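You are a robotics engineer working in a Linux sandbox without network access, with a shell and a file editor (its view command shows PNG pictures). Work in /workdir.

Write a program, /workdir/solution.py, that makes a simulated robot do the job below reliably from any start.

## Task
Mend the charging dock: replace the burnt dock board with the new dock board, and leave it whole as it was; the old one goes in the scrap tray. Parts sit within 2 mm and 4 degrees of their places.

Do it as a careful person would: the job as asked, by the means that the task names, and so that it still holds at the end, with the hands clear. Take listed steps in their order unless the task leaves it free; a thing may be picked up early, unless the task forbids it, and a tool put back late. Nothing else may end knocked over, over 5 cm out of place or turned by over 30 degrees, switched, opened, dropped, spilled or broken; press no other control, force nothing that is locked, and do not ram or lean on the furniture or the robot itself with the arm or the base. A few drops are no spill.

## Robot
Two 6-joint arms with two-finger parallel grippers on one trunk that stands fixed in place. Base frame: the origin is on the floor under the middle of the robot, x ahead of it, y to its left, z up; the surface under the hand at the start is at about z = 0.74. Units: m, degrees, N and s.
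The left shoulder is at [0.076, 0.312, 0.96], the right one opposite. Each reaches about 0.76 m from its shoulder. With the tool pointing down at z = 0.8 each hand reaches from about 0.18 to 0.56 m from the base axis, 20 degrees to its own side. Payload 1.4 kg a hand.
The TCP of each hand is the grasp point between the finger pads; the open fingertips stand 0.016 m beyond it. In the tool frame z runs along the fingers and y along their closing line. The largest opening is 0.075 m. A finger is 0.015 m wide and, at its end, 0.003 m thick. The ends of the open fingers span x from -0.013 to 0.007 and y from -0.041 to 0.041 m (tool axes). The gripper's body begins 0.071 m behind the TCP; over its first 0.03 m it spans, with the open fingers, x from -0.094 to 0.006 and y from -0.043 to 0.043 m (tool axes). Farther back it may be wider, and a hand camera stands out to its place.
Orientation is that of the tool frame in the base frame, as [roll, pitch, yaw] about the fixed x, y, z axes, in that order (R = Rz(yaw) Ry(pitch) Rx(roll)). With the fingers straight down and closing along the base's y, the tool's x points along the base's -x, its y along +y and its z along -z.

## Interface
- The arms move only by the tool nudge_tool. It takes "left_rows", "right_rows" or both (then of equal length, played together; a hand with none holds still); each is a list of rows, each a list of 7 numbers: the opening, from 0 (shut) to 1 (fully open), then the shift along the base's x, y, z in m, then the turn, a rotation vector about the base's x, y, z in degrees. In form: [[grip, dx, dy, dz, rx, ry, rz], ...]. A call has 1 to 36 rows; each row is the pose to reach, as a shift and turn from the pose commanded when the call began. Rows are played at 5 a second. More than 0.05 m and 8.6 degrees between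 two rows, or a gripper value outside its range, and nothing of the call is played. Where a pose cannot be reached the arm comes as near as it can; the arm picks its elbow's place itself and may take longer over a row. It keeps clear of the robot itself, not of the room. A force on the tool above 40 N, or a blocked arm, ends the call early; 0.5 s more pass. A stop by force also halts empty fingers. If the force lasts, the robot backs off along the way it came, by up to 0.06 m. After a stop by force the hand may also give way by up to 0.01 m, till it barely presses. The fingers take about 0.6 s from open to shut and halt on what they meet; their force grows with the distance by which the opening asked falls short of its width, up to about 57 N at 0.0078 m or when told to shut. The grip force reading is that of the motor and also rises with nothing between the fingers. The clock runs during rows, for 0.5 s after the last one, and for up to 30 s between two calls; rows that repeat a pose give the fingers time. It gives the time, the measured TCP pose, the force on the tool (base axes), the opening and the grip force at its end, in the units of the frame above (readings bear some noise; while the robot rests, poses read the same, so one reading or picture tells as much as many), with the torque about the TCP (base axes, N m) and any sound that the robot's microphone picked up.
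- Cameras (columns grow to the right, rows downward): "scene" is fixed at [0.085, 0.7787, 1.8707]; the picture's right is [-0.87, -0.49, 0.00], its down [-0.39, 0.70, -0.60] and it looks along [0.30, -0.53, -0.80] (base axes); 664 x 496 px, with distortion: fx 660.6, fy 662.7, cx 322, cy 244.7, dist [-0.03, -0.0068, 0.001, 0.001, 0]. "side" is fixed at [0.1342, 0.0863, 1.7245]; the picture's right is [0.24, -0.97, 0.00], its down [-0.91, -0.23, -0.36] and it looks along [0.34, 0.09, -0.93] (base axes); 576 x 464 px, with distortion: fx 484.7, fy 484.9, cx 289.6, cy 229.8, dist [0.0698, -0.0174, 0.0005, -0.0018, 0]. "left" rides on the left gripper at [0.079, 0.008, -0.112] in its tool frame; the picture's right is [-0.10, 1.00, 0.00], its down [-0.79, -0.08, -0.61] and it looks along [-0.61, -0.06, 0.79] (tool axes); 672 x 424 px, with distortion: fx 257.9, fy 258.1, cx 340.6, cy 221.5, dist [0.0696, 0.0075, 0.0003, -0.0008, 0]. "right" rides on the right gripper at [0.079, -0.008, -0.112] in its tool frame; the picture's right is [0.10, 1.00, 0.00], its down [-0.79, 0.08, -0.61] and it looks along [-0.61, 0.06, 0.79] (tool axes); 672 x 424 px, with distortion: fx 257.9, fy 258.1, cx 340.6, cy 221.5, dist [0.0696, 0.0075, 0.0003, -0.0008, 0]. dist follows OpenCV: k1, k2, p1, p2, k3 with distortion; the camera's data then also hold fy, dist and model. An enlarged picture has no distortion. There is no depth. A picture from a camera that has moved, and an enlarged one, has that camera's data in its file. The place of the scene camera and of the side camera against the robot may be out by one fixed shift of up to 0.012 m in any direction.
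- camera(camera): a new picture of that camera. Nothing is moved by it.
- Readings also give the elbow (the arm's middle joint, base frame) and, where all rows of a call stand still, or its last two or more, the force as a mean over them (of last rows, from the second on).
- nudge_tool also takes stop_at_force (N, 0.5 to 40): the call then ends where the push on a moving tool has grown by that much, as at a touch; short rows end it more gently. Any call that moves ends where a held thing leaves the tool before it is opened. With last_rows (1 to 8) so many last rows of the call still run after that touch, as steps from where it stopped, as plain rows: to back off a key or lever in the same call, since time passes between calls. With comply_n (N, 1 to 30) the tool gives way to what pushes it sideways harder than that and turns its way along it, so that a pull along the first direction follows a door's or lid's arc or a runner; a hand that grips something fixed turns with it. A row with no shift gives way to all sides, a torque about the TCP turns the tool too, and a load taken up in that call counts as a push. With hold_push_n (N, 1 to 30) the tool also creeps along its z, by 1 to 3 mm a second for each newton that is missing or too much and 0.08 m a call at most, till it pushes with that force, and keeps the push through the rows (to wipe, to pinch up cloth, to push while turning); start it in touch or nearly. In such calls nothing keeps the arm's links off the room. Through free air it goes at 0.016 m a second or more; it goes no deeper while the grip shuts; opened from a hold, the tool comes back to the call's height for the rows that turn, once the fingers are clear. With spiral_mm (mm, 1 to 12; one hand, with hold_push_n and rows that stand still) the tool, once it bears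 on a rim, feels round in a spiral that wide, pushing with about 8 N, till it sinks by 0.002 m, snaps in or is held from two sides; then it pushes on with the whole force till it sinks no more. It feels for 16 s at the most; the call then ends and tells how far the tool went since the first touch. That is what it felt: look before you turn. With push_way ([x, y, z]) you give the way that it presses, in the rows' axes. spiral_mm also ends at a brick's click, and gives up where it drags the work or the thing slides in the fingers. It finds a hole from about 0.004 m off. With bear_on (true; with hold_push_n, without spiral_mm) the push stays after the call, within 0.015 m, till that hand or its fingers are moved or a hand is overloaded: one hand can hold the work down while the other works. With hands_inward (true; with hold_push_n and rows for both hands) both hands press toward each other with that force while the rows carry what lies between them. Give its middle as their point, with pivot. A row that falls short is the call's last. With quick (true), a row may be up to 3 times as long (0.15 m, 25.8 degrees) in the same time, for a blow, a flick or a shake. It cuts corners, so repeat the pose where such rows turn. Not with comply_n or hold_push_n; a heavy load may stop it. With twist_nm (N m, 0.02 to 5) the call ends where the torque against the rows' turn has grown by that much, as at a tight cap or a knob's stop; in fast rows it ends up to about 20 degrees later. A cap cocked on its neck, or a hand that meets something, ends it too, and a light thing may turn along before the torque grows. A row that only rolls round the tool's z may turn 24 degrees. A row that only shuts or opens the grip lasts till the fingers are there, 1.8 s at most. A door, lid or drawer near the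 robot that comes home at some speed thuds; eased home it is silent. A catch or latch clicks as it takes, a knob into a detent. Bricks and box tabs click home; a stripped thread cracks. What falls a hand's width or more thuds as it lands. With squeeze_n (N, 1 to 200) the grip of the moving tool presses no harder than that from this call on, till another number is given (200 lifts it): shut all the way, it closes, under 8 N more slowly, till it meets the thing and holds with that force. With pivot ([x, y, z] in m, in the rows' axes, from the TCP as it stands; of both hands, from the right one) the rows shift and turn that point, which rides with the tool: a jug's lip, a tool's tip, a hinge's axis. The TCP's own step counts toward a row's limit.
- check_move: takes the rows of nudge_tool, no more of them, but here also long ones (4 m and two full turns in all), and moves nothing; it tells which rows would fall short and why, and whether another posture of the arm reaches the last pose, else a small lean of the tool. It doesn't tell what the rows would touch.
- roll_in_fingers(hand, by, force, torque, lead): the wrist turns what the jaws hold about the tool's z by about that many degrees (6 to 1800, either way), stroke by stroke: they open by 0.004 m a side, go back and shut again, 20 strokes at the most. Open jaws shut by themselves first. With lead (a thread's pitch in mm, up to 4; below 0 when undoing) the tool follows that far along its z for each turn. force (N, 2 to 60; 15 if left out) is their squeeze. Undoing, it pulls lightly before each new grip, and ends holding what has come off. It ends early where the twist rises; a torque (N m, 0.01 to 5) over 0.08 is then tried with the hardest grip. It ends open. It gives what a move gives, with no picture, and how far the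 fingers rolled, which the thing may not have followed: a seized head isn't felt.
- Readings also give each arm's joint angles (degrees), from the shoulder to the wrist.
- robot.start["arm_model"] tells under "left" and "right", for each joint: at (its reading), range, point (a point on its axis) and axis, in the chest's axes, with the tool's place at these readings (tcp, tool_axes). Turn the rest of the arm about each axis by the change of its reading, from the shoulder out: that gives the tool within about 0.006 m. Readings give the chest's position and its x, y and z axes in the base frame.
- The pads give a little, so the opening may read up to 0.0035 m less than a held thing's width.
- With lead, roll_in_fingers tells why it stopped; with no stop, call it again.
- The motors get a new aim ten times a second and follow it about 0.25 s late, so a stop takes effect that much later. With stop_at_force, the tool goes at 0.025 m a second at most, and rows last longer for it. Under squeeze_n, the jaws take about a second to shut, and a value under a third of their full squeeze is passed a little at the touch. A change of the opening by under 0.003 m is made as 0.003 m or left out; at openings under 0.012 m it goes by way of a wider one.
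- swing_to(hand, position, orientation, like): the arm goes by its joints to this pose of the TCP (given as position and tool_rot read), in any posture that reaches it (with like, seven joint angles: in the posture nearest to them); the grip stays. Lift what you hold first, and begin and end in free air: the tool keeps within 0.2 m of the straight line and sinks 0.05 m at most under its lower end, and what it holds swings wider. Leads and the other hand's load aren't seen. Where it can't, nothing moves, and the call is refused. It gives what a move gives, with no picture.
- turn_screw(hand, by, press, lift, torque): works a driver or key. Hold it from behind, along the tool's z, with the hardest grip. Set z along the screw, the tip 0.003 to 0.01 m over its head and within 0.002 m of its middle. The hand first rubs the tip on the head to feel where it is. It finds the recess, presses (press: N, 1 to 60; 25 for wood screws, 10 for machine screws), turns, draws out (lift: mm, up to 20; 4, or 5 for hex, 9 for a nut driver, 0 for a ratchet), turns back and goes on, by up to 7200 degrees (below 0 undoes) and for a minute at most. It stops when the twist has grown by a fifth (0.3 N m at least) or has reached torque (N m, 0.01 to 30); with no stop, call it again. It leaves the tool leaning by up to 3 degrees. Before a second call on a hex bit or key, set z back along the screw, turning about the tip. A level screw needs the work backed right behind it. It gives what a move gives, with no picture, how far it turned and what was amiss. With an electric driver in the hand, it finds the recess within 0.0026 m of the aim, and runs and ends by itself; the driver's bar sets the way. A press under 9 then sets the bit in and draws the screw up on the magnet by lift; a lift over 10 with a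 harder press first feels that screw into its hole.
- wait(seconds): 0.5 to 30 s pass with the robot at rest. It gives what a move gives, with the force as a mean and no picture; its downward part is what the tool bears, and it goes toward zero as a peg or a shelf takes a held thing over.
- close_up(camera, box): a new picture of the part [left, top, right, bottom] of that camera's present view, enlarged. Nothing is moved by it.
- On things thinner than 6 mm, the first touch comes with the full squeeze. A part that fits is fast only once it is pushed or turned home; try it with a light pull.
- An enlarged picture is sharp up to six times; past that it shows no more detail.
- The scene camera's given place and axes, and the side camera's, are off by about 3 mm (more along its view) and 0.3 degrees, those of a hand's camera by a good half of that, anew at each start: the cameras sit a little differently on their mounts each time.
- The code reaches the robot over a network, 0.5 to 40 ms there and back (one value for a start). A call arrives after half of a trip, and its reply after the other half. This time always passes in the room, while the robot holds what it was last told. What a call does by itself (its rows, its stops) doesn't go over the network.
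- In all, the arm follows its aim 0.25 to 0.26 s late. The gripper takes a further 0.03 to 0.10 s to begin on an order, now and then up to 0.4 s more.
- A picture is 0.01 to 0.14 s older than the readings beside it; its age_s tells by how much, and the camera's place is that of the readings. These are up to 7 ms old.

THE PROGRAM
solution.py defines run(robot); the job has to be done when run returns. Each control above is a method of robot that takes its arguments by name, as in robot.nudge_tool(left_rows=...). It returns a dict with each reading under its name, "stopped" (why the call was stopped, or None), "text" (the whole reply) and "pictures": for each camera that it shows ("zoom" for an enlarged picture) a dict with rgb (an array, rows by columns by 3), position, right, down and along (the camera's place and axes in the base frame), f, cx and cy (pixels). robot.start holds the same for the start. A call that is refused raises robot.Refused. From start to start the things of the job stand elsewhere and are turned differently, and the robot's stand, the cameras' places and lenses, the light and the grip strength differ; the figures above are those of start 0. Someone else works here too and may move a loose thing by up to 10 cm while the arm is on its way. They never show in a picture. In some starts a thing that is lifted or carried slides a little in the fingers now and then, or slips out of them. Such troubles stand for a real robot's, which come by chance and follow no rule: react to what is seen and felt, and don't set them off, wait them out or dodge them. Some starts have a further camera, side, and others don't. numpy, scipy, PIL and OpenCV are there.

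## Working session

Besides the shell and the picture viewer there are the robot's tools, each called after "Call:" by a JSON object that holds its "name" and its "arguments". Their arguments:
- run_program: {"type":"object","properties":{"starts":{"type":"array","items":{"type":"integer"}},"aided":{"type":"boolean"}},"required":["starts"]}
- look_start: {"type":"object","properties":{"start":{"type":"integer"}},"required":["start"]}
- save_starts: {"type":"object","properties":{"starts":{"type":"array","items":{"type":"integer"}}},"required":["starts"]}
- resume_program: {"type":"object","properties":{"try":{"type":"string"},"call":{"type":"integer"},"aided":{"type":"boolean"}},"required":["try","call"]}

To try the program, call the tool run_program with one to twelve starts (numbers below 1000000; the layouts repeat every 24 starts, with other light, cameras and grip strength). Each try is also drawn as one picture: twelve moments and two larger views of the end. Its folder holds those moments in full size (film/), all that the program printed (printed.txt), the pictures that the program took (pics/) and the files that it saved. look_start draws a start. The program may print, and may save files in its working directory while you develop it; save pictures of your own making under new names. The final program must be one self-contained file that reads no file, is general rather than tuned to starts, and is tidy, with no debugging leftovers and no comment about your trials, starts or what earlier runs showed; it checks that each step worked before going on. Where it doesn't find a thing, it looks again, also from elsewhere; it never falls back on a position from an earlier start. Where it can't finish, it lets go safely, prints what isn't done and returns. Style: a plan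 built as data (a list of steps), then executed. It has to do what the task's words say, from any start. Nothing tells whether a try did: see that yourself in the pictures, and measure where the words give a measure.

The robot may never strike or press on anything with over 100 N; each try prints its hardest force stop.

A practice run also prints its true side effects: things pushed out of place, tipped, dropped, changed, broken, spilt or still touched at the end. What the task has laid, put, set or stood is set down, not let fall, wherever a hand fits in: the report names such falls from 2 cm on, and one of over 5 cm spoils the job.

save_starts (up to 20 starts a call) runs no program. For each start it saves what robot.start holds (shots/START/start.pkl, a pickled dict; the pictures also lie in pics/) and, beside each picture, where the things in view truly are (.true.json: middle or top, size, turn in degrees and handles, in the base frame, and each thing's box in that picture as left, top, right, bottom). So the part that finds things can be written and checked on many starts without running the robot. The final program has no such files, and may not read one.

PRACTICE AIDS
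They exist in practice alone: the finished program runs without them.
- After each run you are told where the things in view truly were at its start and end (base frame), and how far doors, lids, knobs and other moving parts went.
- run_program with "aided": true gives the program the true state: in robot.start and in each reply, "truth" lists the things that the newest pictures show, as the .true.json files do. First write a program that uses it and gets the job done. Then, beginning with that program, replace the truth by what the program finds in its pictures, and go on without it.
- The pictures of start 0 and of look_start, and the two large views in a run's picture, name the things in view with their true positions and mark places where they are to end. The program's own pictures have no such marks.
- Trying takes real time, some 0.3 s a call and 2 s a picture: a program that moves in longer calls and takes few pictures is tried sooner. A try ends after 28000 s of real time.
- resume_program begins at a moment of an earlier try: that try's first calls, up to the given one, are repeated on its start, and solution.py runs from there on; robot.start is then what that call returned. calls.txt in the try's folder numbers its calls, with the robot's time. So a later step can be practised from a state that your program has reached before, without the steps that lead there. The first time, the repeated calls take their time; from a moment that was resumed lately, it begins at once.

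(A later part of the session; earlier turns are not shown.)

```bash
cd /workdir && cat src/p7_job.py
```

```text
# ---------------------------------------------------------------- the job

# Weight (N) of each thing, and how far (mm) above its seat a part begins to fit closely.
WEIGHTS = {'base': 0.5, 'cover': 0.5, 'weight': 2.2, 'new board': 0.1, 'burnt board': 0.1}
ENTRIES = {'new board': 5, 'weight': 15, 'cover': 7}
ATTEMPTS = 6
Step = namedtuple('Step', 'what action thing')


def raised(T, height):
    return shift(z=height) @ T


def tilt_of(T):
    return math.acos(min(T[2, 2], 1))


class Job(Rig):
    """The steps of the job. Each can be begun again from wherever a mishap has left things."""

    def __init__(self, robot):
        super().__init__(robot)
        for part in ('burnt board', 'weight', 'cover'):
            self.world.put(part, 'base', shift(z=SEATS[part]), spread((0.7, 0.7, 0.2), (0.3, 0.3, 1)))
        self.latched, self.home = True, None

    # -------- holding

    def holder(self, name):
        return self.world.parent[name] if self.world.parent.get(name) in HANDS else None

    def is_gripping(self, hand):
        return self.grip[hand] == 0 and self.world.opening[hand] > 1.2 * MM

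    def drive(self, paths, push=None, step=0.02):
        super().drive(paths, push, step)
        for hand in paths:
            if self.world.within(hand) and not self.is_gripping(hand):
                raise Mishap(f'the {self.world.within(hand)[0]} has slipped out')

    def top_of(self, name):
        return ['base'] * (self.world.parent[name] == 'base') + [name]

    def grasp(self, name, grip):
        """Bring the open fingers round a thing, looking on the way down, and shut them."""
        world, hand = self.world, grip.hand

        def tool(height):
            return world.at(name) @ raised(grip.pose, height)

        self.park(HANDS[hand == 'left'])
        self.fingers(hand, grip.opening)
        self.travel(hand, tool(RISE + 0.02))
        for height in (RISE, 0.018, 0.0):
            self.watch(hand, *self.top_of(name))
            self.settle(hand, tool(height), 1.5 * MM, 2)
        if not self.look(hand, name) and norm(between(world.at(hand), tool(0))[:3]) > 1.8 * MM:
            self.settle(hand, tool(0))
        self.fingers(hand, 0.0, grip.squeeze)
        if abs(world.opening[hand] - grip.width + 1 * MM) > 3 * MM:
            self.doubted.add(name)
            raise Mishap(f'the fingers have not got the {name}')
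        if world.parent[name] == 'base':
            world.loosen('base', spread((0.7, 0.7, 0), (0, 0, 0.7)))
        world.hang(name, hand, spread(0.8, 1))

    def lift(self, name):
        world, hand = self.world, self.holder(name)
        start = world.at(hand)
        self.load[hand] = sum(WEIGHTS[part] for part in world.within(name))
        for height in (0.01, 0.022, RISE):
            self.settle(hand, raised(start, height), 2 * MM, 2, 0.006)
        world.loosen(name, spread(1.5, 2))
        self.watch(hand, name)

    def release(self, name, parent, opening):
        """Let go of a thing that is supported, and take the hand up from it."""
        world, hand = self.world, self.holder(name)
        self.load[hand] = 0.0
        self.bear({hand: 0})
        world.hang(name, parent, spread((0.8, 0.8, 1.5), 1.5))
        self.fingers(hand, opening)
        self.settle(hand, raised(world.at(hand), RISE), 4 * MM, 2)

    def lower(self, name, goal, depth=4 * MM):
        """Take a held thing down till it is borne by what is under it, near this pose."""
        world, hand = self.world, self.holder(name)
        tool = goal @ inv(world.value[name])
        for extra in (0, 5 * MM, 10 * MM):
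            aim = raised(tool, -depth - extra)
            self.drive({hand: self.line(hand, aim)}, {hand: 0}, 0.004)
            if world.at(hand)[2, 3] > aim[2, 3] + 2.2 * MM:
                return
        raise Mishap(f'nothing bears the {name}')

    def set_down(self, name, goal, opening, parent=None):
        """Set a held thing on the table, or on the tray's floor; the goal is given in the parent's frame."""
        world, hand = self.world, self.holder(name)

        def tool(height):
            return raised(world.at(parent) @ goal @ inv(world.value[name]), height)

        self.travel(hand, tool(RISE if parent else 0.025))
        world.loosen(name, spread(2, 2.5))
        self.watch(hand, name, *[parent] * bool(parent))
        self.settle(hand, tool(6 * MM), 2 * MM, 2)
        self.lower(name, world.at(parent) @ goal)
        self.release(name, parent, opening)
        world.lay(name, (world.at(parent) @ goal)[2, 3])
        self.watch(hand, name)

    def misfit(self, name):
        """How a part lies off its seat, in the base's frame."""
        return between(self.world.at('base') @ shift(z=SEATS[name]), self.world.at(name))

    def is_seated(self, name):
        off = self.misfit(name)
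        highest = apply(twist(off), model(name).corners * (1, 1, 0))[:, 2].max()
        return norm(off[:2]) < 2.5 * MM and abs(off[5]) < 4 * DEG and highest < (3.2 if name == 'cover' else 2.2) * MM

    def insert(self, name, opening):
        """Line a held part up over its seat, lower it, and try again till it goes all the way down."""
        world, hand = self.world, self.holder(name)

        def tool(height):
            return world.at('base') @ shift(z=SEATS[name] + height) @ inv(world.value[name])

        self.travel(hand, tool(RISE))
        world.loosen(name, spread(2, 2.5))
        for height in (RISE - 0.004, ENTRIES[name] * MM + 0.011):
            self.watch(hand, name, 'base')
            self.settle(hand, tool(height))
        for _ in range(5):
            for _ in range(3):
                world.loosen(name, spread(0.5, 0.5))
                self.watch(hand, name, 'base')
                off = self.misfit(name)
                if norm(off[:2]) < 0.7 * MM and norm(off[3:]) < 0.9 * DEG and abs(off[2] - ENTRIES[name] * MM - 0.003) < 0.002:
                    break
                self.settle(hand, tool(ENTRIES[name] * MM + 0.003), 0.6 * MM, 4)
            self.lower(name, world.at('base') @ shift(z=SEATS[name]))
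            self.bear({hand: self.load[hand] + 2})
            world.loosen(name, spread(0.5, 1))
            world.loosen('base', spread((0.7, 0.7, 0), (0, 0, 0.7)))
            self.watch(hand, name, 'base')
            if self.is_seated(name):
                self.release(name, 'base', opening)
                self.watch(hand, 'base', name)
                return
            self.settle(hand, raised(world.at(hand), ENTRIES[name] * MM + 0.004 - self.misfit(name)[2]), 2 * MM, 2)
        raise Mishap(f'the {name} does not go into its seat')

    def carry(self, name, goals, parent=None):
        """Take a thing to the best of the goals, with stops on the table if no one grip will do.

        `goals` gives the poses, in the parent's frame, and their costs.
        """
        world = self.world
        for _ in range(4):
            self.make_sure(name, parent)
            if not self.holder(name):
                self.grasp(name, self.leg(name, goals, parent)[0])
            if not self.load[self.holder(name)]:
                self.lift(name)
            grip, last, place = self.leg(name, goals, parent)
            if last is None:
                self.set_down(name, place, grip.opening)
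            elif parent == 'base':
                return self.insert(name, grip.opening)
            else:
                return self.set_down(name, inv(world.at(parent)) @ place, grip.opening, parent)
        raise Mishap(f'the {name} has not got to its place')

    def leg(self, name, goals, parent):
        poses, prices = goals()
        if not np.isfinite(prices).any():
            raise Mishap(f'there is no room for the {name}')
        return self.planner.leg(name, self.world.at(parent) @ poses, prices, parent)

    def make_sure(self, *names):
        """Look over the table; these things, or what they sit in, must be found."""
        needed = [self.world.chain(name)[-1] if name in self.world.value else name for name in names if name]
        lost = set(self.survey(needed)) & set(needed)
        if lost:
            raise Mishap(f"the {' and the '.join(sorted(lost))} cannot be found")

    def weigh(self, hand):
        """What hangs on the hand (N). Rising and then sinking a little cancels the joints' friction."""
        start, forces = self.world.at(hand), []
        for height in (0.012, 0.007):
            self.drive({hand: self.line(hand, raised(start, height))}, {hand: 0}, 0.004)
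            forces.append(self.note(self.robot.wait(seconds=1.5))[hand + '_wrist_force'][2])
        print('WEIGH', forces)
        return -np.mean(forces)

    # -------- steps

    def look_round(self, _):
        self.survey()
        for hand in HANDS:
            self.park(hand)
            for opening in (0.03, 0.065):
                self.fingers(hand, opening)
                self.calibrate(hand)
        self.survey(ROUGH)
        self.make_sure('base', 'new board', 'tray')

    def fetch(self, dock):
        self.make_sure(dock)
        places, costs = self.planner.work_places()
        if costs[0] < min(costs.min() + 4, np.inf) and not self.holder(dock):
            return
        self.home = self.world.at(dock) if self.home is None else self.home
        self.carry(dock, lambda: (places[1:], costs[1:]))

    def hold_down(self, way):
        """Bring the helping hand's fingertips to bear on the plug."""
        world, helper = self.world, way.helper
        self.fingers(helper, 0.0)
        self.travel(helper, world.at('base') @ raised(way.path[0], 0.015))
        for goal in way.path[:-1]:
            self.watch(helper, 'base')
            self.settle(helper, world.at('base') @ goal, 1.5 * MM)
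        for _ in range(3):
            self.watch(helper, 'base')
            self.settle(helper, world.at('base') @ way.path[-2], 1 * MM)
            for depth in (-4 * MM, 2.5 * MM):
                self.drive({helper: self.line(helper, world.at('base') @ shift(0, 1 * MM, -depth) @ way.path[-1])}, {helper: 0}, 0.004)
            self.bear({helper: 4})
            self.watch(helper, 'base')
            x, y, z = (inv(world.at('base')) @ world.at(helper) - way.path[-1])[:3, 3] / MM
            print('TIP', x, y, z)
            if abs(x) < 5 and y > -2.5 and z > -6:
                return
            self.settle(helper, raised(world.at(helper), (6 - z) * MM), 2 * MM, 2)
        raise Mishap('the fingertips do not stay on the plug')

    def unlatch(self, cover):
        """Pull the cover off its catches while the other hand holds the rest of the dock down."""
        world = self.world
        if not self.latched:
            return
        self.make_sure('base')
        way = self.planner.best_pull(world.at('base'), self.planner.pull_estimates(world.at('base')[None])[0], 40)[1]
        if way is None or self.holder('base'):
            self.fetch('base')
            raise Mishap('the dock was out of the reach of both hands')
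        hand, helper = way.grip.hand, way.helper
        self.grasp(cover, way.grip._replace(pose=shift(z=-SEATS[cover]) @ way.grip.pose))
        world.hang(cover, 'base', spread(0, 0))
        self.hold_down(way)
        start, self.heard = {name: world.at(name) for name in HANDS}, ''
        try:
            for force in np.arange(3, 32, 1.5):
                self.bear({hand: -force, helper: min(force + 2, 26)}, start)
                if 'pop' in self.heard or world.at(hand)[2, 3] > start[hand][2, 3] + 0.005 + 0.0002 * force:
                    break
        finally:
            self.latched = 'pop' not in self.heard
            self.bear({hand: 0, helper: 0}, start)
        world.put(cover, hand, inv(start[hand]) @ world.at(cover), spread(1.5, 2))
        world.loosen('base', spread((1.5, 1.5, 0), (0, 0, 1.5)))
        higher = max(world.at(helper)[2, 3] - start[helper][2, 3], 0) + 0.003
        for goal in way.path[-2::-1]:
            self.settle(helper, world.at('base') @ raised(goal, higher), 3 * MM, 2)
        self.park(helper)
        weight = self.weigh(hand)
        if self.latched and weight > 1.7:
            self.lower(cover, world.at('base') @ shift(z=SEATS[cover]))
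            self.release(cover, 'base', way.grip.opening)
            raise Mishap('the cover has not come off')
        self.latched = False

    def set_aside(self, name):
        def spots():
            poses, prices = self.planner.free_spots(name)
            return poses, prices + remoteness(poses, self.world.at(name))

        if self.world.parent[name] is not None or name in self.doubted:
            self.carry(name, spots)

    def is_scrapped(self, name):
        P = apply(inv(self.world.at('tray')) @ self.world.at(name), model(name).corners * (1, 1, 0))
        return (np.abs(P) < (0.064, 0.049, 0.02)).all() and not self.holder(name) and name not in self.doubted

    def scrap(self, name):
        if not self.is_scrapped(name):
            self.carry(name, lambda: (flat(0, 0, np.arange(24) * math.pi / 12, 4 * MM), np.zeros(24)), 'tray')
        if not self.is_scrapped(name):
            raise Mishap(f'the {name} does not lie in the tray')

    def seat(self, name):
        if self.world.parent[name] != 'base' or name in self.doubted or not self.is_seated(name):
            self.carry(name, lambda: (shift(z=SEATS[name])[None], np.zeros(1)), 'base')
        if not self.is_seated(name):
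            raise Mishap(f'the {name} is not in its seat')

    def latch(self, cover):
        """Press the cover home, and try it by lifting the dock a little."""
        world = self.world
        self.seat(cover)
        self.make_sure('base')
        grip = self.planner.leg(cover, world.at(cover)[None], np.zeros(1), 'base')[0]
        hand = grip.hand
        self.grasp(cover, grip)
        start, self.heard = {hand: world.at(hand)}, ''
        for force in np.arange(4, 32, 2.5):
            self.bear({hand: force}, start)
            if 'click' in self.heard:
                break
        self.bear({hand: 0}, start)
        weight = self.weigh(hand)
        self.lower(cover, world.at('base') @ shift(z=SEATS[cover]))
        self.release(cover, 'base', grip.opening)
        world.loosen('base', spread((1.5, 1.5, 0), (0, 0, 1.5)))
        self.watch(hand, 'base', cover)
        if weight < 1.7 and 'click' not in self.heard:
            raise Mishap('the cover has not clicked home')
        self.latched = True

    def put_back(self, dock):
        def spots():
            x, y = self.home[:2, 3]
            poses, prices = self.planner.free_spots(dock, ((x - 0.04, x + 0.05), (y - 0.04, y + 0.05)), heading(self.home))
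            return np.concatenate([poses, self.home[None]]), np.r_[0.2 * prices + 20 * remoteness(poses, self.home), 9]

        if self.home is not None:
            self.carry(dock, spots)

    def withdraw(self, _):
        for hand in HANDS:
            self.park(hand)

    # -------- after a mishap

    def find_fallen(self, name, hand):
        """Look for a thing below where it left the hand. It may lie askew, and on the dock."""
        world, T = self.world, self.world.at(name)
        guesses = flat(T[0, 3], T[1, 3], heading(T), TABLE + np.array([0, 0.008, 0.016]))
        cameras = [hand] + [camera for camera in world.cameras if camera not in HANDS]
        found = any(self.identify(camera, name, guesses, spread((9, 9, 4), (10, 10, 14))) for camera in cameras)
        if found and name in SEATS and norm(self.misfit(name)[:2]) < 0.03 and world.at(name)[2, 3] > TABLE + 3 * MM:
            world.hang(name, 'base', spread(0, 0))

    def free_hand(self, hand):
        """Take a hand up and out of the work; what it has lifted stays in it."""
        world, held = self.world, self.world.within(hand)[:1]
        fallen = held if not self.is_gripping(hand) else []
        for name in fallen:
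            world.hang(name, None, spread(5, 5))
            self.doubted.add(name)
            self.load[hand] = 0.0
        if held and not fallen:
            if self.load[hand]:
                self.settle(hand, raised(world.at(hand), max(TABLE + 0.044 - world.at(held[0])[2, 3], 0.002)), 3 * MM, 2)
            return
        if self.is_gripping(hand):
            self.fingers(hand, min(world.opening[hand] + 0.018, OPEN))
        if world.at(hand)[2, 3] < TABLE + 0.13:
            self.drive({hand: self.line(hand, raised(world.at(hand), 0.02) @ shift(z=-0.03))}, {hand: 0}, 0.008)
        for name in fallen:
            self.fingers(hand, OPEN)
            self.find_fallen(name, hand)
        self.park(hand)

    def recover(self, again):
        """Free the hands; after a second mishap in one step, put down what they hold, too."""
        for hand in sorted(HANDS, key=self.is_gripping):
            self.free_hand(hand)
        for hand in HANDS:
            if again and self.world.within(hand):
                self.set_aside(self.world.within(hand)[0])
                self.park(hand)

    def give_up(self):
        """Put down whatever is held, by touch if need be, and take the hands clear."""
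        world = self.world
        with contextlib.suppress(Mishap, self.robot.Refused):
            self.recover(True)
        for hand in HANDS:
            for name in world.within(hand)[:1]:
                with contextlib.suppress(Mishap, self.robot.Refused):
                    self.lower(name, raised(world.at(name), TABLE - world.at(name)[2, 3]))
                    self.release(name, None, min(world.opening[hand] + 0.018, OPEN))
            with contextlib.suppress(Mishap, self.robot.Refused):
                self.free_hand(hand)

    def perform(self, step):
        """Do a step, again after each mishap; tell whether it got done."""
        for attempt in range(ATTEMPTS):
            try:
                if attempt:
                    self.recover(attempt > 1)
                step.action(self, step.thing)
                return True
            except (Mishap, self.robot.Refused, np.linalg.LinAlgError) as trouble:
                print(f'While trying to {step.what}: {trouble}')
        return False


PLAN = [
    Step('look over the table', Job.look_round, None),
    Step('bring the dock within reach of both hands', Job.fetch, 'base'),
    Step('pull the cover off', Job.unlatch, 'cover'),
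    Step('set the cover aside', Job.set_aside, 'cover'),
    Step('set the weight aside', Job.set_aside, 'weight'),
    Step('put the burnt board in the scrap tray', Job.scrap, 'burnt board'),
    Step('seat the new board', Job.seat, 'new board'),
    Step('seat the weight', Job.seat, 'weight'),
    Step('seat the cover', Job.seat, 'cover'),
    Step('press the cover home', Job.latch, 'cover'),
    Step('put the dock back where it stood', Job.put_back, 'base'),
    Step('take the hands clear', Job.withdraw, None),
]


def run(robot):
    job = Job(robot)
    for i, step in enumerate(PLAN):
        if not job.perform(step):
            job.give_up()
            print('Not done: ' + '; '.join(step.what for step in PLAN[i:]) + '.')
            return
    print('The dock is mended, and the burnt board lies in the scrap tray.')
```

```bash
cd /workdir && cat devhooks.py lg.py refit.py ed.py tab.py
```

```text
# ================= development hooks (not part of the final program)
import time, pickle, traceback, os
np.set_printoptions(precision=1, suppress=True, linewidth=220)
_N = {'dock base': ('base', 10.15), 'dock cover': ('cover', 30.85), 'steel weight': ('weight', 4), 'new dock board': ('new board', 14.3),
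      'burnt dock board': ('burnt board', 14.3), 'scrap tray': ('tray', 14), 'board rest': ('rest', 7), 'rubber stamp': ('stamp', 39), 'leaflet': ('leaflet', 133)}
_S = dict(calls=0, pics=0, truth={}, pic=None, job=None, t0=time.time(), n=0, log=[])
class _Rec:
    def __init__(s, r): s.r = r; s.start = r.start; s.Refused = r.Refused
    def __getattr__(s, n):
        def f(**k):
            out = getattr(s.r, n)(**k); _S['calls'] += 1
            if out.get('pictures'):
                _S['pics'] += 1; _S['truth'] = {_N[t['name']][0]: t for t in out.get('truth') or [] if t['name'] in _N}; _S['rgb'] = list(out['pictures'].values())[0]['rgb']
            x = [l for l in out.get('text', '').split('\n') if 'heard' in l or 'reach' in l]
            if x or out.get('stopped'): print('   !!', _S['calls'], n, out.get('stopped'), x)
            return out
        return f
def _wrap(cls, name, show):
    old = getattr(cls, name)
    def new(self, *a, **k):
        out = old(self, *a, **k); show(self, out, *a, **k); return out
    setattr(cls, name, new)
def _P(T): return f'({T[0,3]*1000:.0f},{T[1,3]*1000:.0f},{(T[2,3]-TABLE)*1000:.1f} y{heading(T)/DEG:.1f} t{tilt_of(T)/DEG:.1f})'
_U = np.array([1e3] * 3 + [1 / DEG] * 3)
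_loc = locate
def locate(picture, figure, guess, cov):
    fit = _loc(picture, figure, guess, cov); _S['last'] = (picture, figure, guess, cov, fit); return fit
_acc = Rig.accept
def _accept(self, camera, name, fit):
    picture, figure, guess, cov, _ = _S['last']; guess, cov = self.world.expect(camera + ' camera', name); figure = self.world.figure(name)
    good = _acc(self, camera, name, fit); t = _S['truth'].get(name); e = ''
    if t:
        h = [v[1] for v in _N.values() if v[0] == name][0]; T = self.world.at(name)
        e = f"err {(apply(T, np.array([[0, 0, h * MM]]))[0] - t['centre']) * 1000} {wrap(heading(T) - t['yaw'] * DEG) / DEG:.1f} tt{t.get('tilt', 0)}"
    m = self.misfit(name) * _U if name in SEATS and self.world.knows('base') and norm(self.misfit(name)[:3]) < .05 else ''
    print(f"  see#{_S['pics']} c{_S['calls']} {camera} {name} {'ok' if good else 'NO'} q{fit.quality:.2f} s{fit.share:.2f} c{fit.colour:.2f} inn {between(guess, fit.pose) * _U} sd {np.sqrt(np.diag(cov)) * _U} {_P(self.world.at(name))} {e} {m}")
    im = _S['rgb'][:, :, ::-1].copy(); im[picture.mask > 0] = im[picture.mask > 0] * .75
    for T, c in ((guess, (0, 0, 255)), (fit.pose, (0, 255, 0) if good else (0, 255, 255))):
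        for p in picture.project(apply(T, figure.edges(eye_of(T))[0])): cv2.circle(im, tuple(int(v) for v in np.clip(p + .5, -9, 9999)), 0 if c[2] and not c[1] else 1, c, -1)
    cv2.putText(im, f"{_S['pics']} {camera} {name} q{fit.quality:.2f}", (4, 18), 0, .6, (255, 255, 255), 2)
    cv2.imwrite(f"f{_S['pics']:03d}_{name.replace(' ', '')}.jpg", im, [1, 80])
    ok, jpg = cv2.imencode('.png', _S['rgb'])
    _S['log'].append(dict(pic=_S['pics'], camera=camera, name=name, png=jpg, mask=np.packbits(picture.mask), f=picture.f, centre=picture.centre, table=picture.table, guess=guess, cov=cov, fit=fit.pose, good=good, q=fit.quality,
        members=[(n, inv(self.world.at(name)) @ self.world.at(n)) for n in self.world.within(name)], screens=[(n, inv(self.world.at(name)) @ self.world.at(n)) for n in self.world.things() if n not in self.world.within(name)], truth=_S['truth']))
    return good
Rig.accept = _accept
_wrap(Rig, 'settle', lambda s, o, hand, goal, *a, **k: print(f"  settle c{_S['calls']} {hand} {_P(s.world.at(hand))[:-6]} err {(s.world.at(hand)[:3, 3] - goal[:3, 3]) * 1000} {norm(between(goal, s.world.at(hand))[3:]) / DEG:.1f} F{s.readings[hand + '_wrist_force']} e{s.dbg / DEG}"))
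_wrap(Rig, 'travel', lambda s, o, hand, goal: print(f"  travel c{_S['calls']} {hand} {_P(s.world.at(hand))} err {(s.world.at(hand)[:3, 3] - goal[:3, 3]) * 1000}"))
_wrap(Rig, 'bear', lambda s, o, pushes, *a: print(f"  bear c{_S['calls']}", *[f"{h} {f} F{s.readings[h + '_wrist_force']} {s.world.at(h)[:3, 3] * 1000} w{s.world.opening[h] * 1000:.1f}" for h, f in pushes.items()]))
_wrap(Rig, 'fingers', lambda s, o, hand, *a: print(f"  fingers c{_S['calls']} {hand} {a} -> {s.world.opening[hand] * 1000:.1f} {s.readings[hand + '_grasp_force']}N"))
_wrap(Rig, 'find', lambda s, o, name, p: print(f"  find {name} {o} in {list(p)}"))
_wrap(Rig, 'calibrate', lambda s, o, hand: print(f"  mount {hand} {s.world.value[hand + ' camera'][:3, 3] * 1000} sd {np.sqrt(np.diag(s.world.expect(hand, hand + ' camera')[1])) * _U}"))
_wrap(Job, 'lower', lambda s, o, name, goal, *a: print(f"  lower c{_S['calls']} {name} {between(goal, s.world.at(name)) * _U} F{s.readings[s.holder(name) + '_wrist_force']}"))
_wrap(Planner, 'leg', lambda s, o, name, *a: print(f"  leg {name} {o[0].hand} tilt {o[0].tilt} w{o[0].width * 1000:.0f} goal {o[1]} {_P(o[2])} t{time.time() - _S['t0']:.0f}"))
_perf = Job.perform
def _perform(self, step):
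    print('STEP', step.what, f"c{_S['calls']} t{time.time() - _S['t0']:.0f}"); return _perf(self, step)
Job.perform = _perform
Rig.dbg = np.zeros(6)
_run = run
def run(robot):
    try: _run(_Rec(robot))
    except Exception: traceback.print_exc(file=__import__('sys').stdout)
    print('calls', _S['calls'], 'pics', _S['pics'], 'time', round(time.time() - _S['t0']), 'cpu', round(time.process_time()))
    pickle.dump(_S['log'], open('fits.pkl', 'wb'))
import sys,re,glob
t=open(glob.glob(f'/workdir/runs/{sys.argv[1]}*/printed.txt')[0]).read().split('\n')
a=sys.argv[2] if len(sys.argv)>2 else ''; n=int(sys.argv[3]) if len(sys.argv)>3 else 9999
i=[k for k,l in enumerate(t) if a in l][0]
for l in t[i:i+n]:
    l=re.sub(r' sd \[[^\]]*\]','',l); l=re.sub(r' e\[[^\]]*\]','',l); l=re.sub(r'\s+',' ',l).replace('[ ','[').replace(' ]',']').replace(' t err',') err')
    print(l[:200])
import pickle,glob,sys
for f in sorted(glob.glob('/workdir/src/p[0-5]*.py')): exec(open(f).read())
np.set_printoptions(precision=2,suppress=True,linewidth=200)
U=np.array([1e3]*3+[1/DEG]*3)
def load(run): return pickle.load(open(glob.glob(f'/workdir/runs/{run}*/fits.pkl')[0],'rb'))
def unpack(e):
    rgb=cv2.imdecode(e['png'],1); p=Picture(dict(rgb=rgb,f=e['f'][0],fy=e['f'][1],cx=e['centre'][0],cy=e['centre'][1]),e['table'])
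    p.mask=np.unpackbits(e['mask'])[:p.mask.size].reshape(p.mask.shape)
    return rgb,p,Figure([(model(n),T) for n,T in e['members']],[(model(n),T) for n,T in e['screens']])
def draw(rgb,p,fig,Ts,out,k=3):
    im=cv2.resize(rgb[:,:,::-1],None,fx=k,fy=k,interpolation=cv2.INTER_CUBIC); allp=[]
    im=(255*(im/255.)**.7).astype(np.uint8)
    for T,c in zip(Ts,((0,0,255),(0,255,0),(255,255,0))):
        uv=p.project(apply(T,fig.edges(eye_of(T))[0])); allp.append(uv)
        for q in uv[p.mask[p.pixels(uv)]==0]: cv2.circle(im,tuple(int(v) for v in (q+.5)*k),1,c,-1)
    uv=np.vstack(allp)*k; a=np.maximum(uv.min(0)-40,0).astype(int); b=(uv.max(0)+40).astype(int)
    cv2.imwrite(out,im[a[1]:b[1],a[0]:b[0]])
if __name__=='__main__':
    e=[e for e in load(sys.argv[1]) if e['pic']==int(sys.argv[2]) and e['name'].startswith(sys.argv[3])][0]
    rgb,p,fig=unpack(e); fit=locate(p,fig,e['guess'],e['cov']); print(fit[3:],between(e['guess'],fit.pose)*U, 'px/mm',p.f[0]/e['guess'][2,3]/1000)
    f2=p.match(fig.edges(eye_of(e['guess'])),e['guess'],e['guess'],np.linalg.inv(e['cov']),(.5,.35,.3,.3)); print(f2[3:],between(e['guess'],f2.pose)*U)
    draw(rgb,p,fig,[e['guess'],fit.pose],'/workdir/v/a.png',int(sys.argv[4]) if len(sys.argv)>4 else 3)
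def sub(f, a, b, n=1):
    f=f if '.' in f else __import__('glob').glob(f'/workdir/src/{f}_*.py')[0]
    s=open(f).read(); assert s.count(a)>=1, (f,a); open(f,'w').write(s.replace(a,b) if n==0 else s.replace(a,b,n))
def span(f, a, b, new):
    f=f if '.' in f else __import__('glob').glob(f'/workdir/src/{f}_*.py')[0]
    s=open(f).read(); i=s.index(a); j=s.index(b,i) if b else len(s); open(f,'w').write(s[:i]+new+s[j:])
import json,glob,pickle,sys
for s in range(24):
    seen={}
    for f in sorted(glob.glob(f'shots/{s}/pics/*.true.json')):
        d=json.load(open(f))
        for t in d['things']: seen[t['name']]=t
    st=pickle.load(open(f'shots/{s}/start.pkl','rb'))
    def g(n):
        t=seen.get(n)
        if not t: return '-'
        c=t['centre']; return f"{c[0]:.3f},{c[1]:.3f},{t['foot_top_z'][0]:.3f} y{t['yaw']:.0f} t{t['tilt']}"
    print(s,'dock',g('dock base'),'|new',g('new dock board'),'|rest',g('board rest'),'|tray',g('scrap tray'),'|stamp',g('rubber stamp')[:11],'|leaf',g('leaflet')[:11], sorted(set(seen)-{'dock base','new dock board','board rest','scrap tray','rubber stamp','leaflet','dock cover','burnt dock board','dock scrap'}), 'side' in st['pictures'], st['chest position'])
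```

```bash
cd /workdir && python3 lg.py 020 "STEP seat the cover" 130
```

```text
STEP seat the cover c277 t314
 leg cover left tilt 0 w56 goal 0 (443,151,10.2 y-68.8 t0.3) t316
 fingers c280 left (0.075,) -> 74.8 0.0N
 travel c281 left (294,230,108.9 y179.9 t179.9) err [0.6 0.8 -1.1]
 see#102 c282 left cover ok q0.60 s1.00 c0.93 inn [-3.4 0.6 -0. -0.2 0.3 0.3] (284,230,-0.0 y-89.6 t0.0) err [11.9 4.9 -0.2] 0.4 tt0 
 settle c283 left (293,230,89.3 y-179.5) err [-1.3 0.1 -0.7] 0.6 F[-1.6, -0.1, -0.4]
 see#103 c284 left cover ok q0.66 s1.00 c0.89 inn [-0.2 -0.5 -0.4 -0.2 0.1 -0.1] (284,230,-0.0 y-89.6 t0.0) err [11.9 4.9 -0.2] 0.4 tt0 
 settle c285 left (295,230,68.9 y-179.5) err [0.3 0.3 -1.1] 0.3 F[-0.1, 0.8, 0.2]
 see#104 c286 left cover ok q0.66 s0.97 c0.86 inn [0.5 0.6 -0. -0. -0.1 -0.1] (284,230,-0.0 y-89.6 t0.0) err [12. 4.9 -0.2] 0.4 tt0 
 settle c287 left (294,230,52.6 y-179.5) err [-0.4 0.2 0.6] 0.1 F[-0.6, -0.5, 0.5]
 see#105 c288 left cover ok q0.67 s0.94 c0.81 inn [0.5 -0. 0. -0. 0. -0.1] (284,230,-0.0 y-89.6 t0.0) err [12. 4.8 -0.2] 0.4 tt0 
 fingers c289 left (0.0, 200) -> 55.1 52.8N
 settle c291 left (296,231,62.0 y-179.4) err [1.3 0.4 0.6] 0.2 F[-1.9, 0.7, -0.6]
 settle c292 left (296,231,73.6 y-179.4) err [1.3 0.2 0.3] 0.1 F[-0.1, -0.4, -0.5]
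 settle c293 left (294,231,90.5 y-179.4) err [-0.3 0.2 1.1] 0.1 F[1.2, 0.8, -1.2]
 see#106 c294 left cover ok q0.79 s0.91 c0.80 inn [-0.6 0.1 -0. -0.1 -0. -0.] (284,231,39.0 y-89.5 t0.0) err [10.9 5.6 -0.2] -0.5 tt0 
 leg cover left tilt 0 w56 goal 0 (443,150,10.2 y-68.9 t0.4) t327
 travel c295 left (453,154,99.4 y-159.1 t179.6) err [0.3 -0.6 -0.3]
 see#107 c296 left cover ok q0.70 s0.91 c0.85 inn [-0. -0.1 -0. -0.1 -0. -0.] (443,150,47.9 y-69.2 t0.3) err [12. 7.9 1.7] -0.2 tt0 [0.6 -0.1 37.6 -0.1 0.1 -0.4]
 see#107 c296 left base ok q0.54 s1.00 c0.75 inn [0.4 -1.3 0.8 0.3 0.1 -0.] (443,150,0.0 y-68.8 t0.4) err [14. 8. 0.2] 0.2 tt0 
 settle c299 left (452,155,96.3 y-158.6) err [-0.4 0.5 0.5] 0.2 F[-2.0, 0.4, -0.6]
 see#108 c300 left cover ok q0.71 s0.91 c0.86 inn [-0. 0. 0. -0. 0. 0.] (442,151,44.8 y-68.7 t0.3) err [13.2 8.7 0.6] 0.3 tt0 [-0.6 -0.3 34.5 -0.2 -0. 0.1]
 see#108 c300 left base ok q0.50 s1.00 c0.76 inn [0. -0.1 0.4 0.6 0.2 0.] (443,150,0.1 y-68.7 t0.4) err [14. 7.9 0.2] 0.3 tt0 
 settle c301 left (451,154,79.6 y-158.6) err [-0.9 0.2 -0.2] 0.2 F[-0.7, 0.0, -0.7]
 see#109 c302 left cover ok q0.77 s0.91 c0.85 inn [0. 0. -0. -0. -0. 0.] (442,150,28.1 y-68.7 t0.4) err [13.7 8.2 0.9] 0.3 tt0 [-0.4 -0.9 17.8 -0.2 -0. -0.]
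 see#109 c302 left base NO q0.41 s1.00 c0.82 inn [0.9 0.1 -0.2 -0.1 -0.4 0.1] (443,150,0.1 y-68.7 t0.4) err [14. 7.9 0.2] 0.3 tt0 
While trying to seat the cover: the base is not seen where it should be
 settle c303 left (451,154,94.2 y-158.6) err [0.3 -0.1 -1.3] 0.2 F[2.0, -0.9, -0.1]
 find base False in ['side', 'scene']
 find base False in ['left', 'right', 'side', 'scene']
 find base False in ['side', 'scene', 'left', 'right']
 travel c312 right (396,-201,210.3 y-160.2 t176.2) err [-3.7 -1. 0.3]
 see#122 c317 right base NO q0.42 s1.00 c0.65 inn [4.7 -1. -7.6 1.2 -0.2 0.7] (445,137,0.0 y110.1 t0.1) err [16.2 -4.8 0.2] 179.1 tt0 
 find base False in ['side', 'scene', 'left', 'right']
 travel c318 right (423,-329,210.9 y170.2 t168.9) err [3.3 0.7 0.9]
 find base False in ['side', 'scene', 'left', 'right']
 travel c323 right (363,-139,210.3 y-130.0 t179.5) err [2.7 0.5 0.3]
 find base False in ['side', 'scene', 'left', 'right']
While trying to seat the cover: the base cannot be found
 travel c328 right (253,-330,230.4 y-155.1 t179.6) err [2.7 0.5 0.4]
 settle c329 left (451,154,96.0 y-158.7) err [-0.3 0.1 -0.4] 0.2 F[2.6, 0.4, -1.0]
 find base False in ['side', 'scene']
 leg cover left tilt 0 w56 goal 2046 (260,230,0.0 y-60.0 t0.0) t369
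 travel c332 left (268,235,76.7 y-149.7 t179.6) err [-0.6 -0.1 0.2]
 see#133 c333 left cover ok q0.68 s0.92 c0.72 inn [0. 1.9 -2.7 2.5 0. 0.1] (261,231,22.5 y-59.7 t2.7) err [12.9 6.2 -0.6] 0.3 tt3 
 settle c334 left (270,235,60.0 y-150.0) err [0.6 -0.8 0.3] 0.3 F[-1.4, -0.4, 0.1]
 lower c335 cover [-0. -0.3 -0.7 0.1 -0. -0.1] F[1.6, 0.4, 6.2]
 bear c336 left 0 F[1.6, -0.3, 2.2] [268.9 235.6 793.4] w55.1
 fingers c337 left (0.075,) -> 75.1 0.0N
 settle c338 left (269,235,92.3 y-150.2) err [0.7 -0.8 1.7] 0.4 F[-0.1, 0.2, -0.2]
 see#134 c339 left cover ok q0.68 s1.00 c0.86 inn [-0.3 -0.6 0.4 -0.4 0. -0.2] (260,231,-0.0 y-60.2 t0.0) err [13.4 5.5 -0.2] -0.2 tt0 
 travel c340 left (250,331,231.0 y155.1 t179.6) err [0.5 1.1 1.]
 leg cover left tilt 0 w56 goal 0 (443,150,10.3 y-68.7 t0.5) t381
 fingers c343 left (0.075,) -> 75.1 0.1N
 travel c344 left (269,237,108.1 y-150.2 t179.8) err [-0.3 1.3 -1.9]
 see#137 c345 left cover ok q0.64 s1.00 c0.83 inn [0.4 0.6 -0.3 0.1 -0.1 0.] (261,231,-0.0 y-60.2 t0.0) err [13.5 5.5 -0.2] -0.2 tt0 
 settle c346 left (269,236,89.5 y-150.2) err [-0.2 -0.1 -0.5] 0.1 F[-0.2, 0.5, 0.2]
 see#138 c347 left cover ok q0.69 s1.00 c0.82 inn [0.4 -0.5 -0.2 -0. -0.1 -0.] (260,231,-0.0 y-60.2 t0.0) err [13.2 5.5 -0.2] -0.2 tt0 
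 settle c348 left (270,236,70.7 y-150.2) err [0.3 0.6 0.7] 0.2 F[-0.1, 0.2, 0.3]
 see#139 c349 left cover ok q0.70 s0.97 c0.83 inn [-0.3 0.3 0. -0. 0. -0.1] (260,231,-0.0 y-60.2 t0.0) err [13.3 5.6 -0.2] -0.2 tt0 
 settle c351 left (270,235,51.6 y-150.0) err [0.5 -0.4 -0.4] 0.3 F[1.0, -0.1, 0.5]
 see#140 c352 left cover ok q0.73 s0.95 c0.77 inn [0.2 0.2 -0.2 0. 0. 0.1] (260,231,-0.0 y-60.2 t0.0) err [13.1 5.6 -0.2] -0.2 tt0 
 fingers c353 left (0.0, 200) -> 55.1 53.1N
 settle c354 left (269,236,62.6 y-150.1) err [-0.1 0.2 0.9] 0.3 F[-0.6, -0.5, -1.1]
 settle c355 left (268,235,73.8 y-150.2) err [-0.8 0. 0.1] 0.2 F[0.1, 0.4, -0.5]
 settle c356 left (269,235,89.6 y-150.2) err [-0.2 -0.9 -0.2] 0.2 F[-0.1, 0.9, -1.6]
 see#141 c357 left cover ok q0.70 s0.91 c0.74 inn [0.3 -0.2 0. -0.1 0.1 0.] (260,229,37.8 y-60.2 t0.0) err [12. 5.3 0.6] -0.2 tt0 
 leg cover left tilt 0 w56 goal 0 (443,150,10.3 y-68.7 t0.5) t392
 travel c358 left (452,155,98.2 y-158.3 t179.6) err [-0.3 0.5 -2.]
 see#142 c359 left cover ok q0.76 s0.91 c0.87 inn [-0. -0.1 0. -0.1 0. 0.] (442,151,46.4 y-68.3 t0.1) err [13.8 8.7 1.2] -0.3 tt0 [-0.7 -0.4 36.1 -0.3 0.2 0.4]
 see#142 c359 left base ok q0.51 s1.00 c0.75 inn [0.2 0.5 1.3 0.8 0.2 -0.1] (443,150,0.1 y-68.7 t0.5) err [13.9 8. 0.3] 0.3 tt0 
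 settle c360 left (452,153,95.3 y-158.9) err [0.5 -0.7 -0.8] 0.2 F[-1.1, 0.5, -1.0]
 see#143 c361 left cover ok q0.72 s0.91 c0.85 inn [0. 0. 0. 0. -0. -0.] (443,149,43.5 y-68.9 t0.5) err [13.8 8.5 0.4] 0.1 tt1 [0.7 0.2 33.2 -0. 0. -0.2]
 see#143 c361 left base ok q0.51 s1.00 c0.75 inn [-0.1 0.1 0.4 0.3 0. 0.] (443,150,0.1 y-68.6 t0.5) err [13.9 8. 0.3] 0.4 tt0 
 settle c362 left (452,154,80.7 y-158.6) err [-0. -0.4 0.5] 0.2 F[-0.2, 0.3, 0.0]
 see#144 c363 left cover ok q0.78 s0.91 c0.85 inn [-0. 0. -0. 0. 0. 0.] (443,150,28.9 y-68.7 t0.4) err [14.4 8.7 -0.3] 0.3 tt1 [0.3 -0.3 18.6 -0.1 0.1 -0.]
 see#144 c363 left base ok q0.45 s1.00 c0.83 inn [0.4 0.3 -0.2 0.4 0. 0.1] (443,150,0.1 y-68.6 t0.6) err [13.9 8. 0.3] 0.4 tt0 
 settle c366 left (452,154,72.2 y-158.7) err [-0.4 -0.2 0.] 0.1 F[-1.2, 0.9, 0.1]
 see#145 c367 left cover ok q0.80 s0.91 c0.84 inn [0. 0. 0. 0. -0. -0.] (442,150,20.4 y-68.7 t0.6) err [14. 8.9 0.2] 0.3 tt1 [-0. -0.5 10.1 0. 0. -0.1]
 see#145 c367 left base ok q0.63 s1.00 c0.83 inn [2.5 2.1 0.5 0.5 -0.2 -0.1] (443,150,0.1 y-68.6 t0.6) err [13.9 8. 0.3] 0.4 tt0 
 settle c369 left (452,154,71.9 y-158.6) err [-0.4 0.3 -0.2] 0.2 F[-2.4, 1.2, -0.5]
 see#146 c370 left cover ok q0.78 s0.91 c0.84 inn [-0. -0. -0. -0.1 0. 0.] (442,150,20.1 y-68.6 t0.4) err [12. 10.3 -0.] 0.4 tt1 [-0.4 -0.5 9.8 -0.3 -0. 0.]
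 see#146 c370 left base ok q0.52 s1.00 c0.60 inn [0.6 2. -0.1 0.3 -0.2 -0.] (443,150,0.1 y-68.6 t0.6) err [13.9 8. 0.3] 0.4 tt0 
 settle c374 left (452,154,72.3 y-158.6) err [0.2 0.2 0.2] 0.2 F[-1.6, 0.2, -0.6]
 lower c375 cover [1. 0.6 5.2 0. 0. -0.1] F[-1.3, 0.7, 5.0]
 bear c376 left 2.5 F[0.5, -0.7, 3.3] [453.1 154.1 808.] w55.1
 see#147 c377 left cover ok q0.78 s0.91 c0.84 inn [0. -0. 0. -0. -0. 0.] (444,150,16.2 y-68.6 t0.7) err [10.6 11.2 0.1] 0.4 tt2 [0.2 1.2 5.9 0.1 0. 0.]
 see#147 c377 left base ok q0.61 s1.00 c0.78 inn [-3.9 -2.7 -0.2 -0.3 0.7 0.2] (443,150,0.1 y-68.4 t0.6) err [13.6 8.3 0.3] 0.6 tt0 
 settle c378 left (456,152,71.9 y-158.6) err [-0.3 -0.5 -1.4] 0.2 F[0.0, 0.1, -1.6]
 see#148 c379 left cover ok q0.79 s0.91 c0.82 inn [0. 0. 0. -0. 0. 0.] (447,148,20.0 y-68.6 t1.2) err [13.3 8.8 0.9] 0.4 tt2 [4.2 3.1 9.7 0.3 -0.5 -0.2]
 see#148 c379 left base ok q0.64 s1.00 c0.81 inn [0.2 -0.8 0.5 -0.1 -0.1 -0.] (443,150,0.1 y-68.4 t0.6) err [13.6 8.3 0.3] 0.6 tt0 
 settle c383 left (452,154,72.1 y-158.5) err [0.5 -0.1 -0.] 0.3 F[-1.9, 0.2, 0.3]
 see#149 c384 left cover ok q0.78 s0.91 c0.84 inn [-0. -0. 0. -0. -0. 0.] (443,150,20.3 y-68.5 t0.7) err [13.6 9.3 0.1] 0.5 tt1 [0.1 0.5 9.9 0.2 0.2 -0.1]
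 see#149 c384 left base ok q0.53 s1.00 c0.78 inn [-0.4 1.9 0.1 -0.2 -0.1 -0.] (443,150,0.1 y-68.5 t0.6) err [13.6 8.4 0.3] 0.5 tt0 
 settle c385 left (452,154,72.0 y-158.5) err [-0.2 -0.4 -0.1] 0.4 F[-2.2, 0.2, -0.2]
 see#150 c386 left cover ok q0.79 s0.91 c0.84 inn [-0. 0. -0. 0. 0. -0.] (442,150,20.2 y-68.5 t0.4) err [13. 9.9 -0.9] 0.5 tt1 [0.4 -0.6 9.9 -0.3 -0.2 0.]
 see#150 c386 left base ok q0.63 s1.00 c0.78 inn [1.2 1.7 0.2 -0.5 -0.3 -0.] (443,150,0.1 y-68.6 t0.6) err [13.8 8.4 0.3] 0.4 tt0 
 settle c390 left (450,155,70.6 y-158.5) err [-1.6 0.4 -1.6] 0.1 F[0.9, -0.3, -0.2]
 lower c391 cover [-1. -1.9 0.8 -0.2 0. 0.] F[-1.4, 0.1, 2.2]
 bear c392 left 2.5 F[1.0, -0.2, 4.3] [450.2 155.5 802.8] w55.1
 see#151 c393 left cover ok q0.84 s0.91 c0.83 inn [0. 0. 0. -0. 0. 0.] (441,151,11.0 y-68.4 t0.3) err [11.6 10.5 -1.1] 0.6 tt1 [-1.7 -1.5 0.7 -0.3 -0.1 0.1]
 see#151 c393 left base ok q0.73 s1.00 c0.85 inn [-1.6 1.1 0.2 0.1 0.1 0.2] (443,151,0.1 y-68.5 t0.6) err [12.9 9.8 0.3] 0.5 tt0 
 settle c394 left (449,155,72.9 y-158.5) err [-0.8 0.8 -0.1] 0.2 F[-1.7, 0.7, -0.8]
 see#152 c395 left cover ok q0.79 s0.91 c0.84 inn [0. -0. -0. -0. -0. -0.] (440,151,21.2 y-68.5 t0.6) err [10.4 8.9 -0.9] 0.5 tt1 [-0.9 -3. 10.9 -0.5 -0.4 -0.]
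 see#152 c395 left base ok q0.65 s1.00 c0.30 inn [0.7 2.1 0.3 0.4 -0.1 0.] (443,151,0.1 y-68.5 t0.5) err [12.7 9.9 0.3] 0.5 tt0 
 settle c399 left (453,155,73.4 y-158.4) err [0.7 0.6 1.3] 0.3 F[0.3, -0.1, -0.4]
 see#153 c400 left cover ok q0.73 s0.91 c0.84 inn [0. -0. 0. -0. 0. 0.] (443,151,21.6 y-68.4 t0.5) err [9. 8.3 -1.5] 0.6 tt2 [-0.1 0.7 11.3 -0.1 -0.2 0.1]
 see#153 c400 left base ok q0.46 s1.00 c0.67 inn [-0.9 -3.4 0.7 -1.2 0. -0.] (440,151,0.4 y-68.5 t0.6) err [9.9 9.6 0.5] 0.5 tt0 
 settle c404 left (450,154,72.1 y-158.4) err [-0.6 -0.5 -0.1] 0.2 F[-0.1, 0.3, -0.3]
 see#154 c405 left cover ok q0.77 s0.91 c0.84 inn [-0. 0. 0. 0. -0. -0.] (439,150,20.5 y-68.4 t0.5) err [8.7 7.4 -0.7] -0.4 tt1 [0.2 -0.7 9.9 0.1 0.1 0.2]
 see#154 c405 left base ok q0.57 s1.00 c0.76 inn [-0.7 -1. -0.8 -0.4 -0.1 -0.2] (440,151,0.3 y-68.6 t0.7) err [9.9 9.6 0.5] 0.4 tt0 
 settle c409 left (449,156,71.5 y-158.5) err [-1.1 0.9 -0.6] 0.5 F[0.0, 0.1, -1.3]
 lower c410 cover [-0.1 -0.5 4.2 -0.1 0. 0.1] F[-0.2, 1.0, 3.1]
 bear c411 left 2.5 F[1.4, -1.1, 2.5] [450. 156.1 806.6] w55.1
 see#155 c412 left cover ok q0.83 s0.91 c0.84 inn [-0. 0. -0. 0. 0. 0.] (440,152,15.0 y-68.4 t0.6) err [11.1 9.1 -1.2] 0.6 tt0 [-1.2 0.3 4.4 0. 0.1 0.2]
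 see#155 c412 left base ok q0.68 s1.00 c0.88 inn [0.4 2. -2.7 -0.2 -0.1 0.1] (440,151,0.1 y-68.6 t0.9) err [10.4 9.6 0.3] 0.4 tt0 
 settle c413 left (448,155,71.3 y-158.6) err [-0.6 -0.9 -1.5] 0.3 F[-0.9, -0.2, -0.9]
 see#156 c414 left cover ok q0.81 s0.91 c0.83 inn [0. -0. 0. -0. -0. -0.] (437,151,19.9 y-68.6 t1.2) err [9. 6.9 1.7] 0.4 tt0 [-0.9 -2.8 9.5 -0.3 0.2 -0.]
 see#156 c414 left base ok q0.69 s1.00 c0.51 inn [0.7 1.5 -0.5 0.5 -0. -0.1] (440,150,0.1 y-68.6 t0.9) err [10.3 9.6 0.3] 0.4 tt0 
 settle c418 left (451,155,73.2 y-158.7) err [0.3 -0.2 1.3] 0.2 F[0.4, -0.3, -0.7]
 see#157 c419 left cover ok q0.79 s0.91 c0.84 inn [-0. -0. 0. -0. 0. -0.] (441,150,21.7 y-68.7 t0.8) err [7.1 7.8 1.5] 0.3 tt1 [0.4 0.3 11.3 0.1 -0.1 -0.1]
 see#157 c419 left base ok q0.58 s1.00 c0.78 inn [-1.5 -2.2 -1. -0.9 0.4 0.] (440,150,0.1 y-68.6 t1.0) err [10.5 9.6 0.2] 0.4 tt0 
 settle c423 left (452,155,72.2 y-158.6) err [0.7 0.1 0.3] 0.2 F[-0.1, 0.5, -1.0]
 see#158 c424 left cover ok q0.79 s0.91 c0.83 inn [-0. 0. -0. 0. -0. -0.] (441,151,20.6 y-68.6 t1.0) err [9.7 7.1 1.5] 0.4 tt1 [0.1 0.6 10.4 -0.1 0.1 -0.]
 see#158 c424 left base ok q0.56 s1.00 c0.76 inn [0.1 -0.3 -0. -0.6 -0.1 -0.1] (440,150,0.0 y-68.6 t1.1) err [10.6 9.6 0.2] 0.4 tt0 
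 settle c428 left (452,155,71.1 y-158.7) err [0.5 -0.2 -0.6] 0.2 F[0.4, -0.9, -1.0]
 lower c429 cover [0.7 0.4 6.7 0.1 -0.2 0.1] F[0.7, 0.8, 3.6]
 bear c430 left 2.5 F[2.2, -0.6, 4.3] [451.7 155. 808.9] w55.1
 see#159 c431 left cover ok q0.78 s0.91 c0.83 inn [0. -0. 0. -0. -0. -0.] (441,150,17.4 y-68.4 t1.1) err [10.8 6.8 1.3] 0.6 tt0 [0.6 0.6 7.2 0.1 -0.3 0.2]
 see#159 c431 left base ok q0.58 s1.00 c0.77 inn [1.3 0.5 -0.2 -0.1 -0.2 0.] (441,150,0.0 y-68.6 t1.1) err [10.8 9.3 0.2] 0.4 tt0 
```

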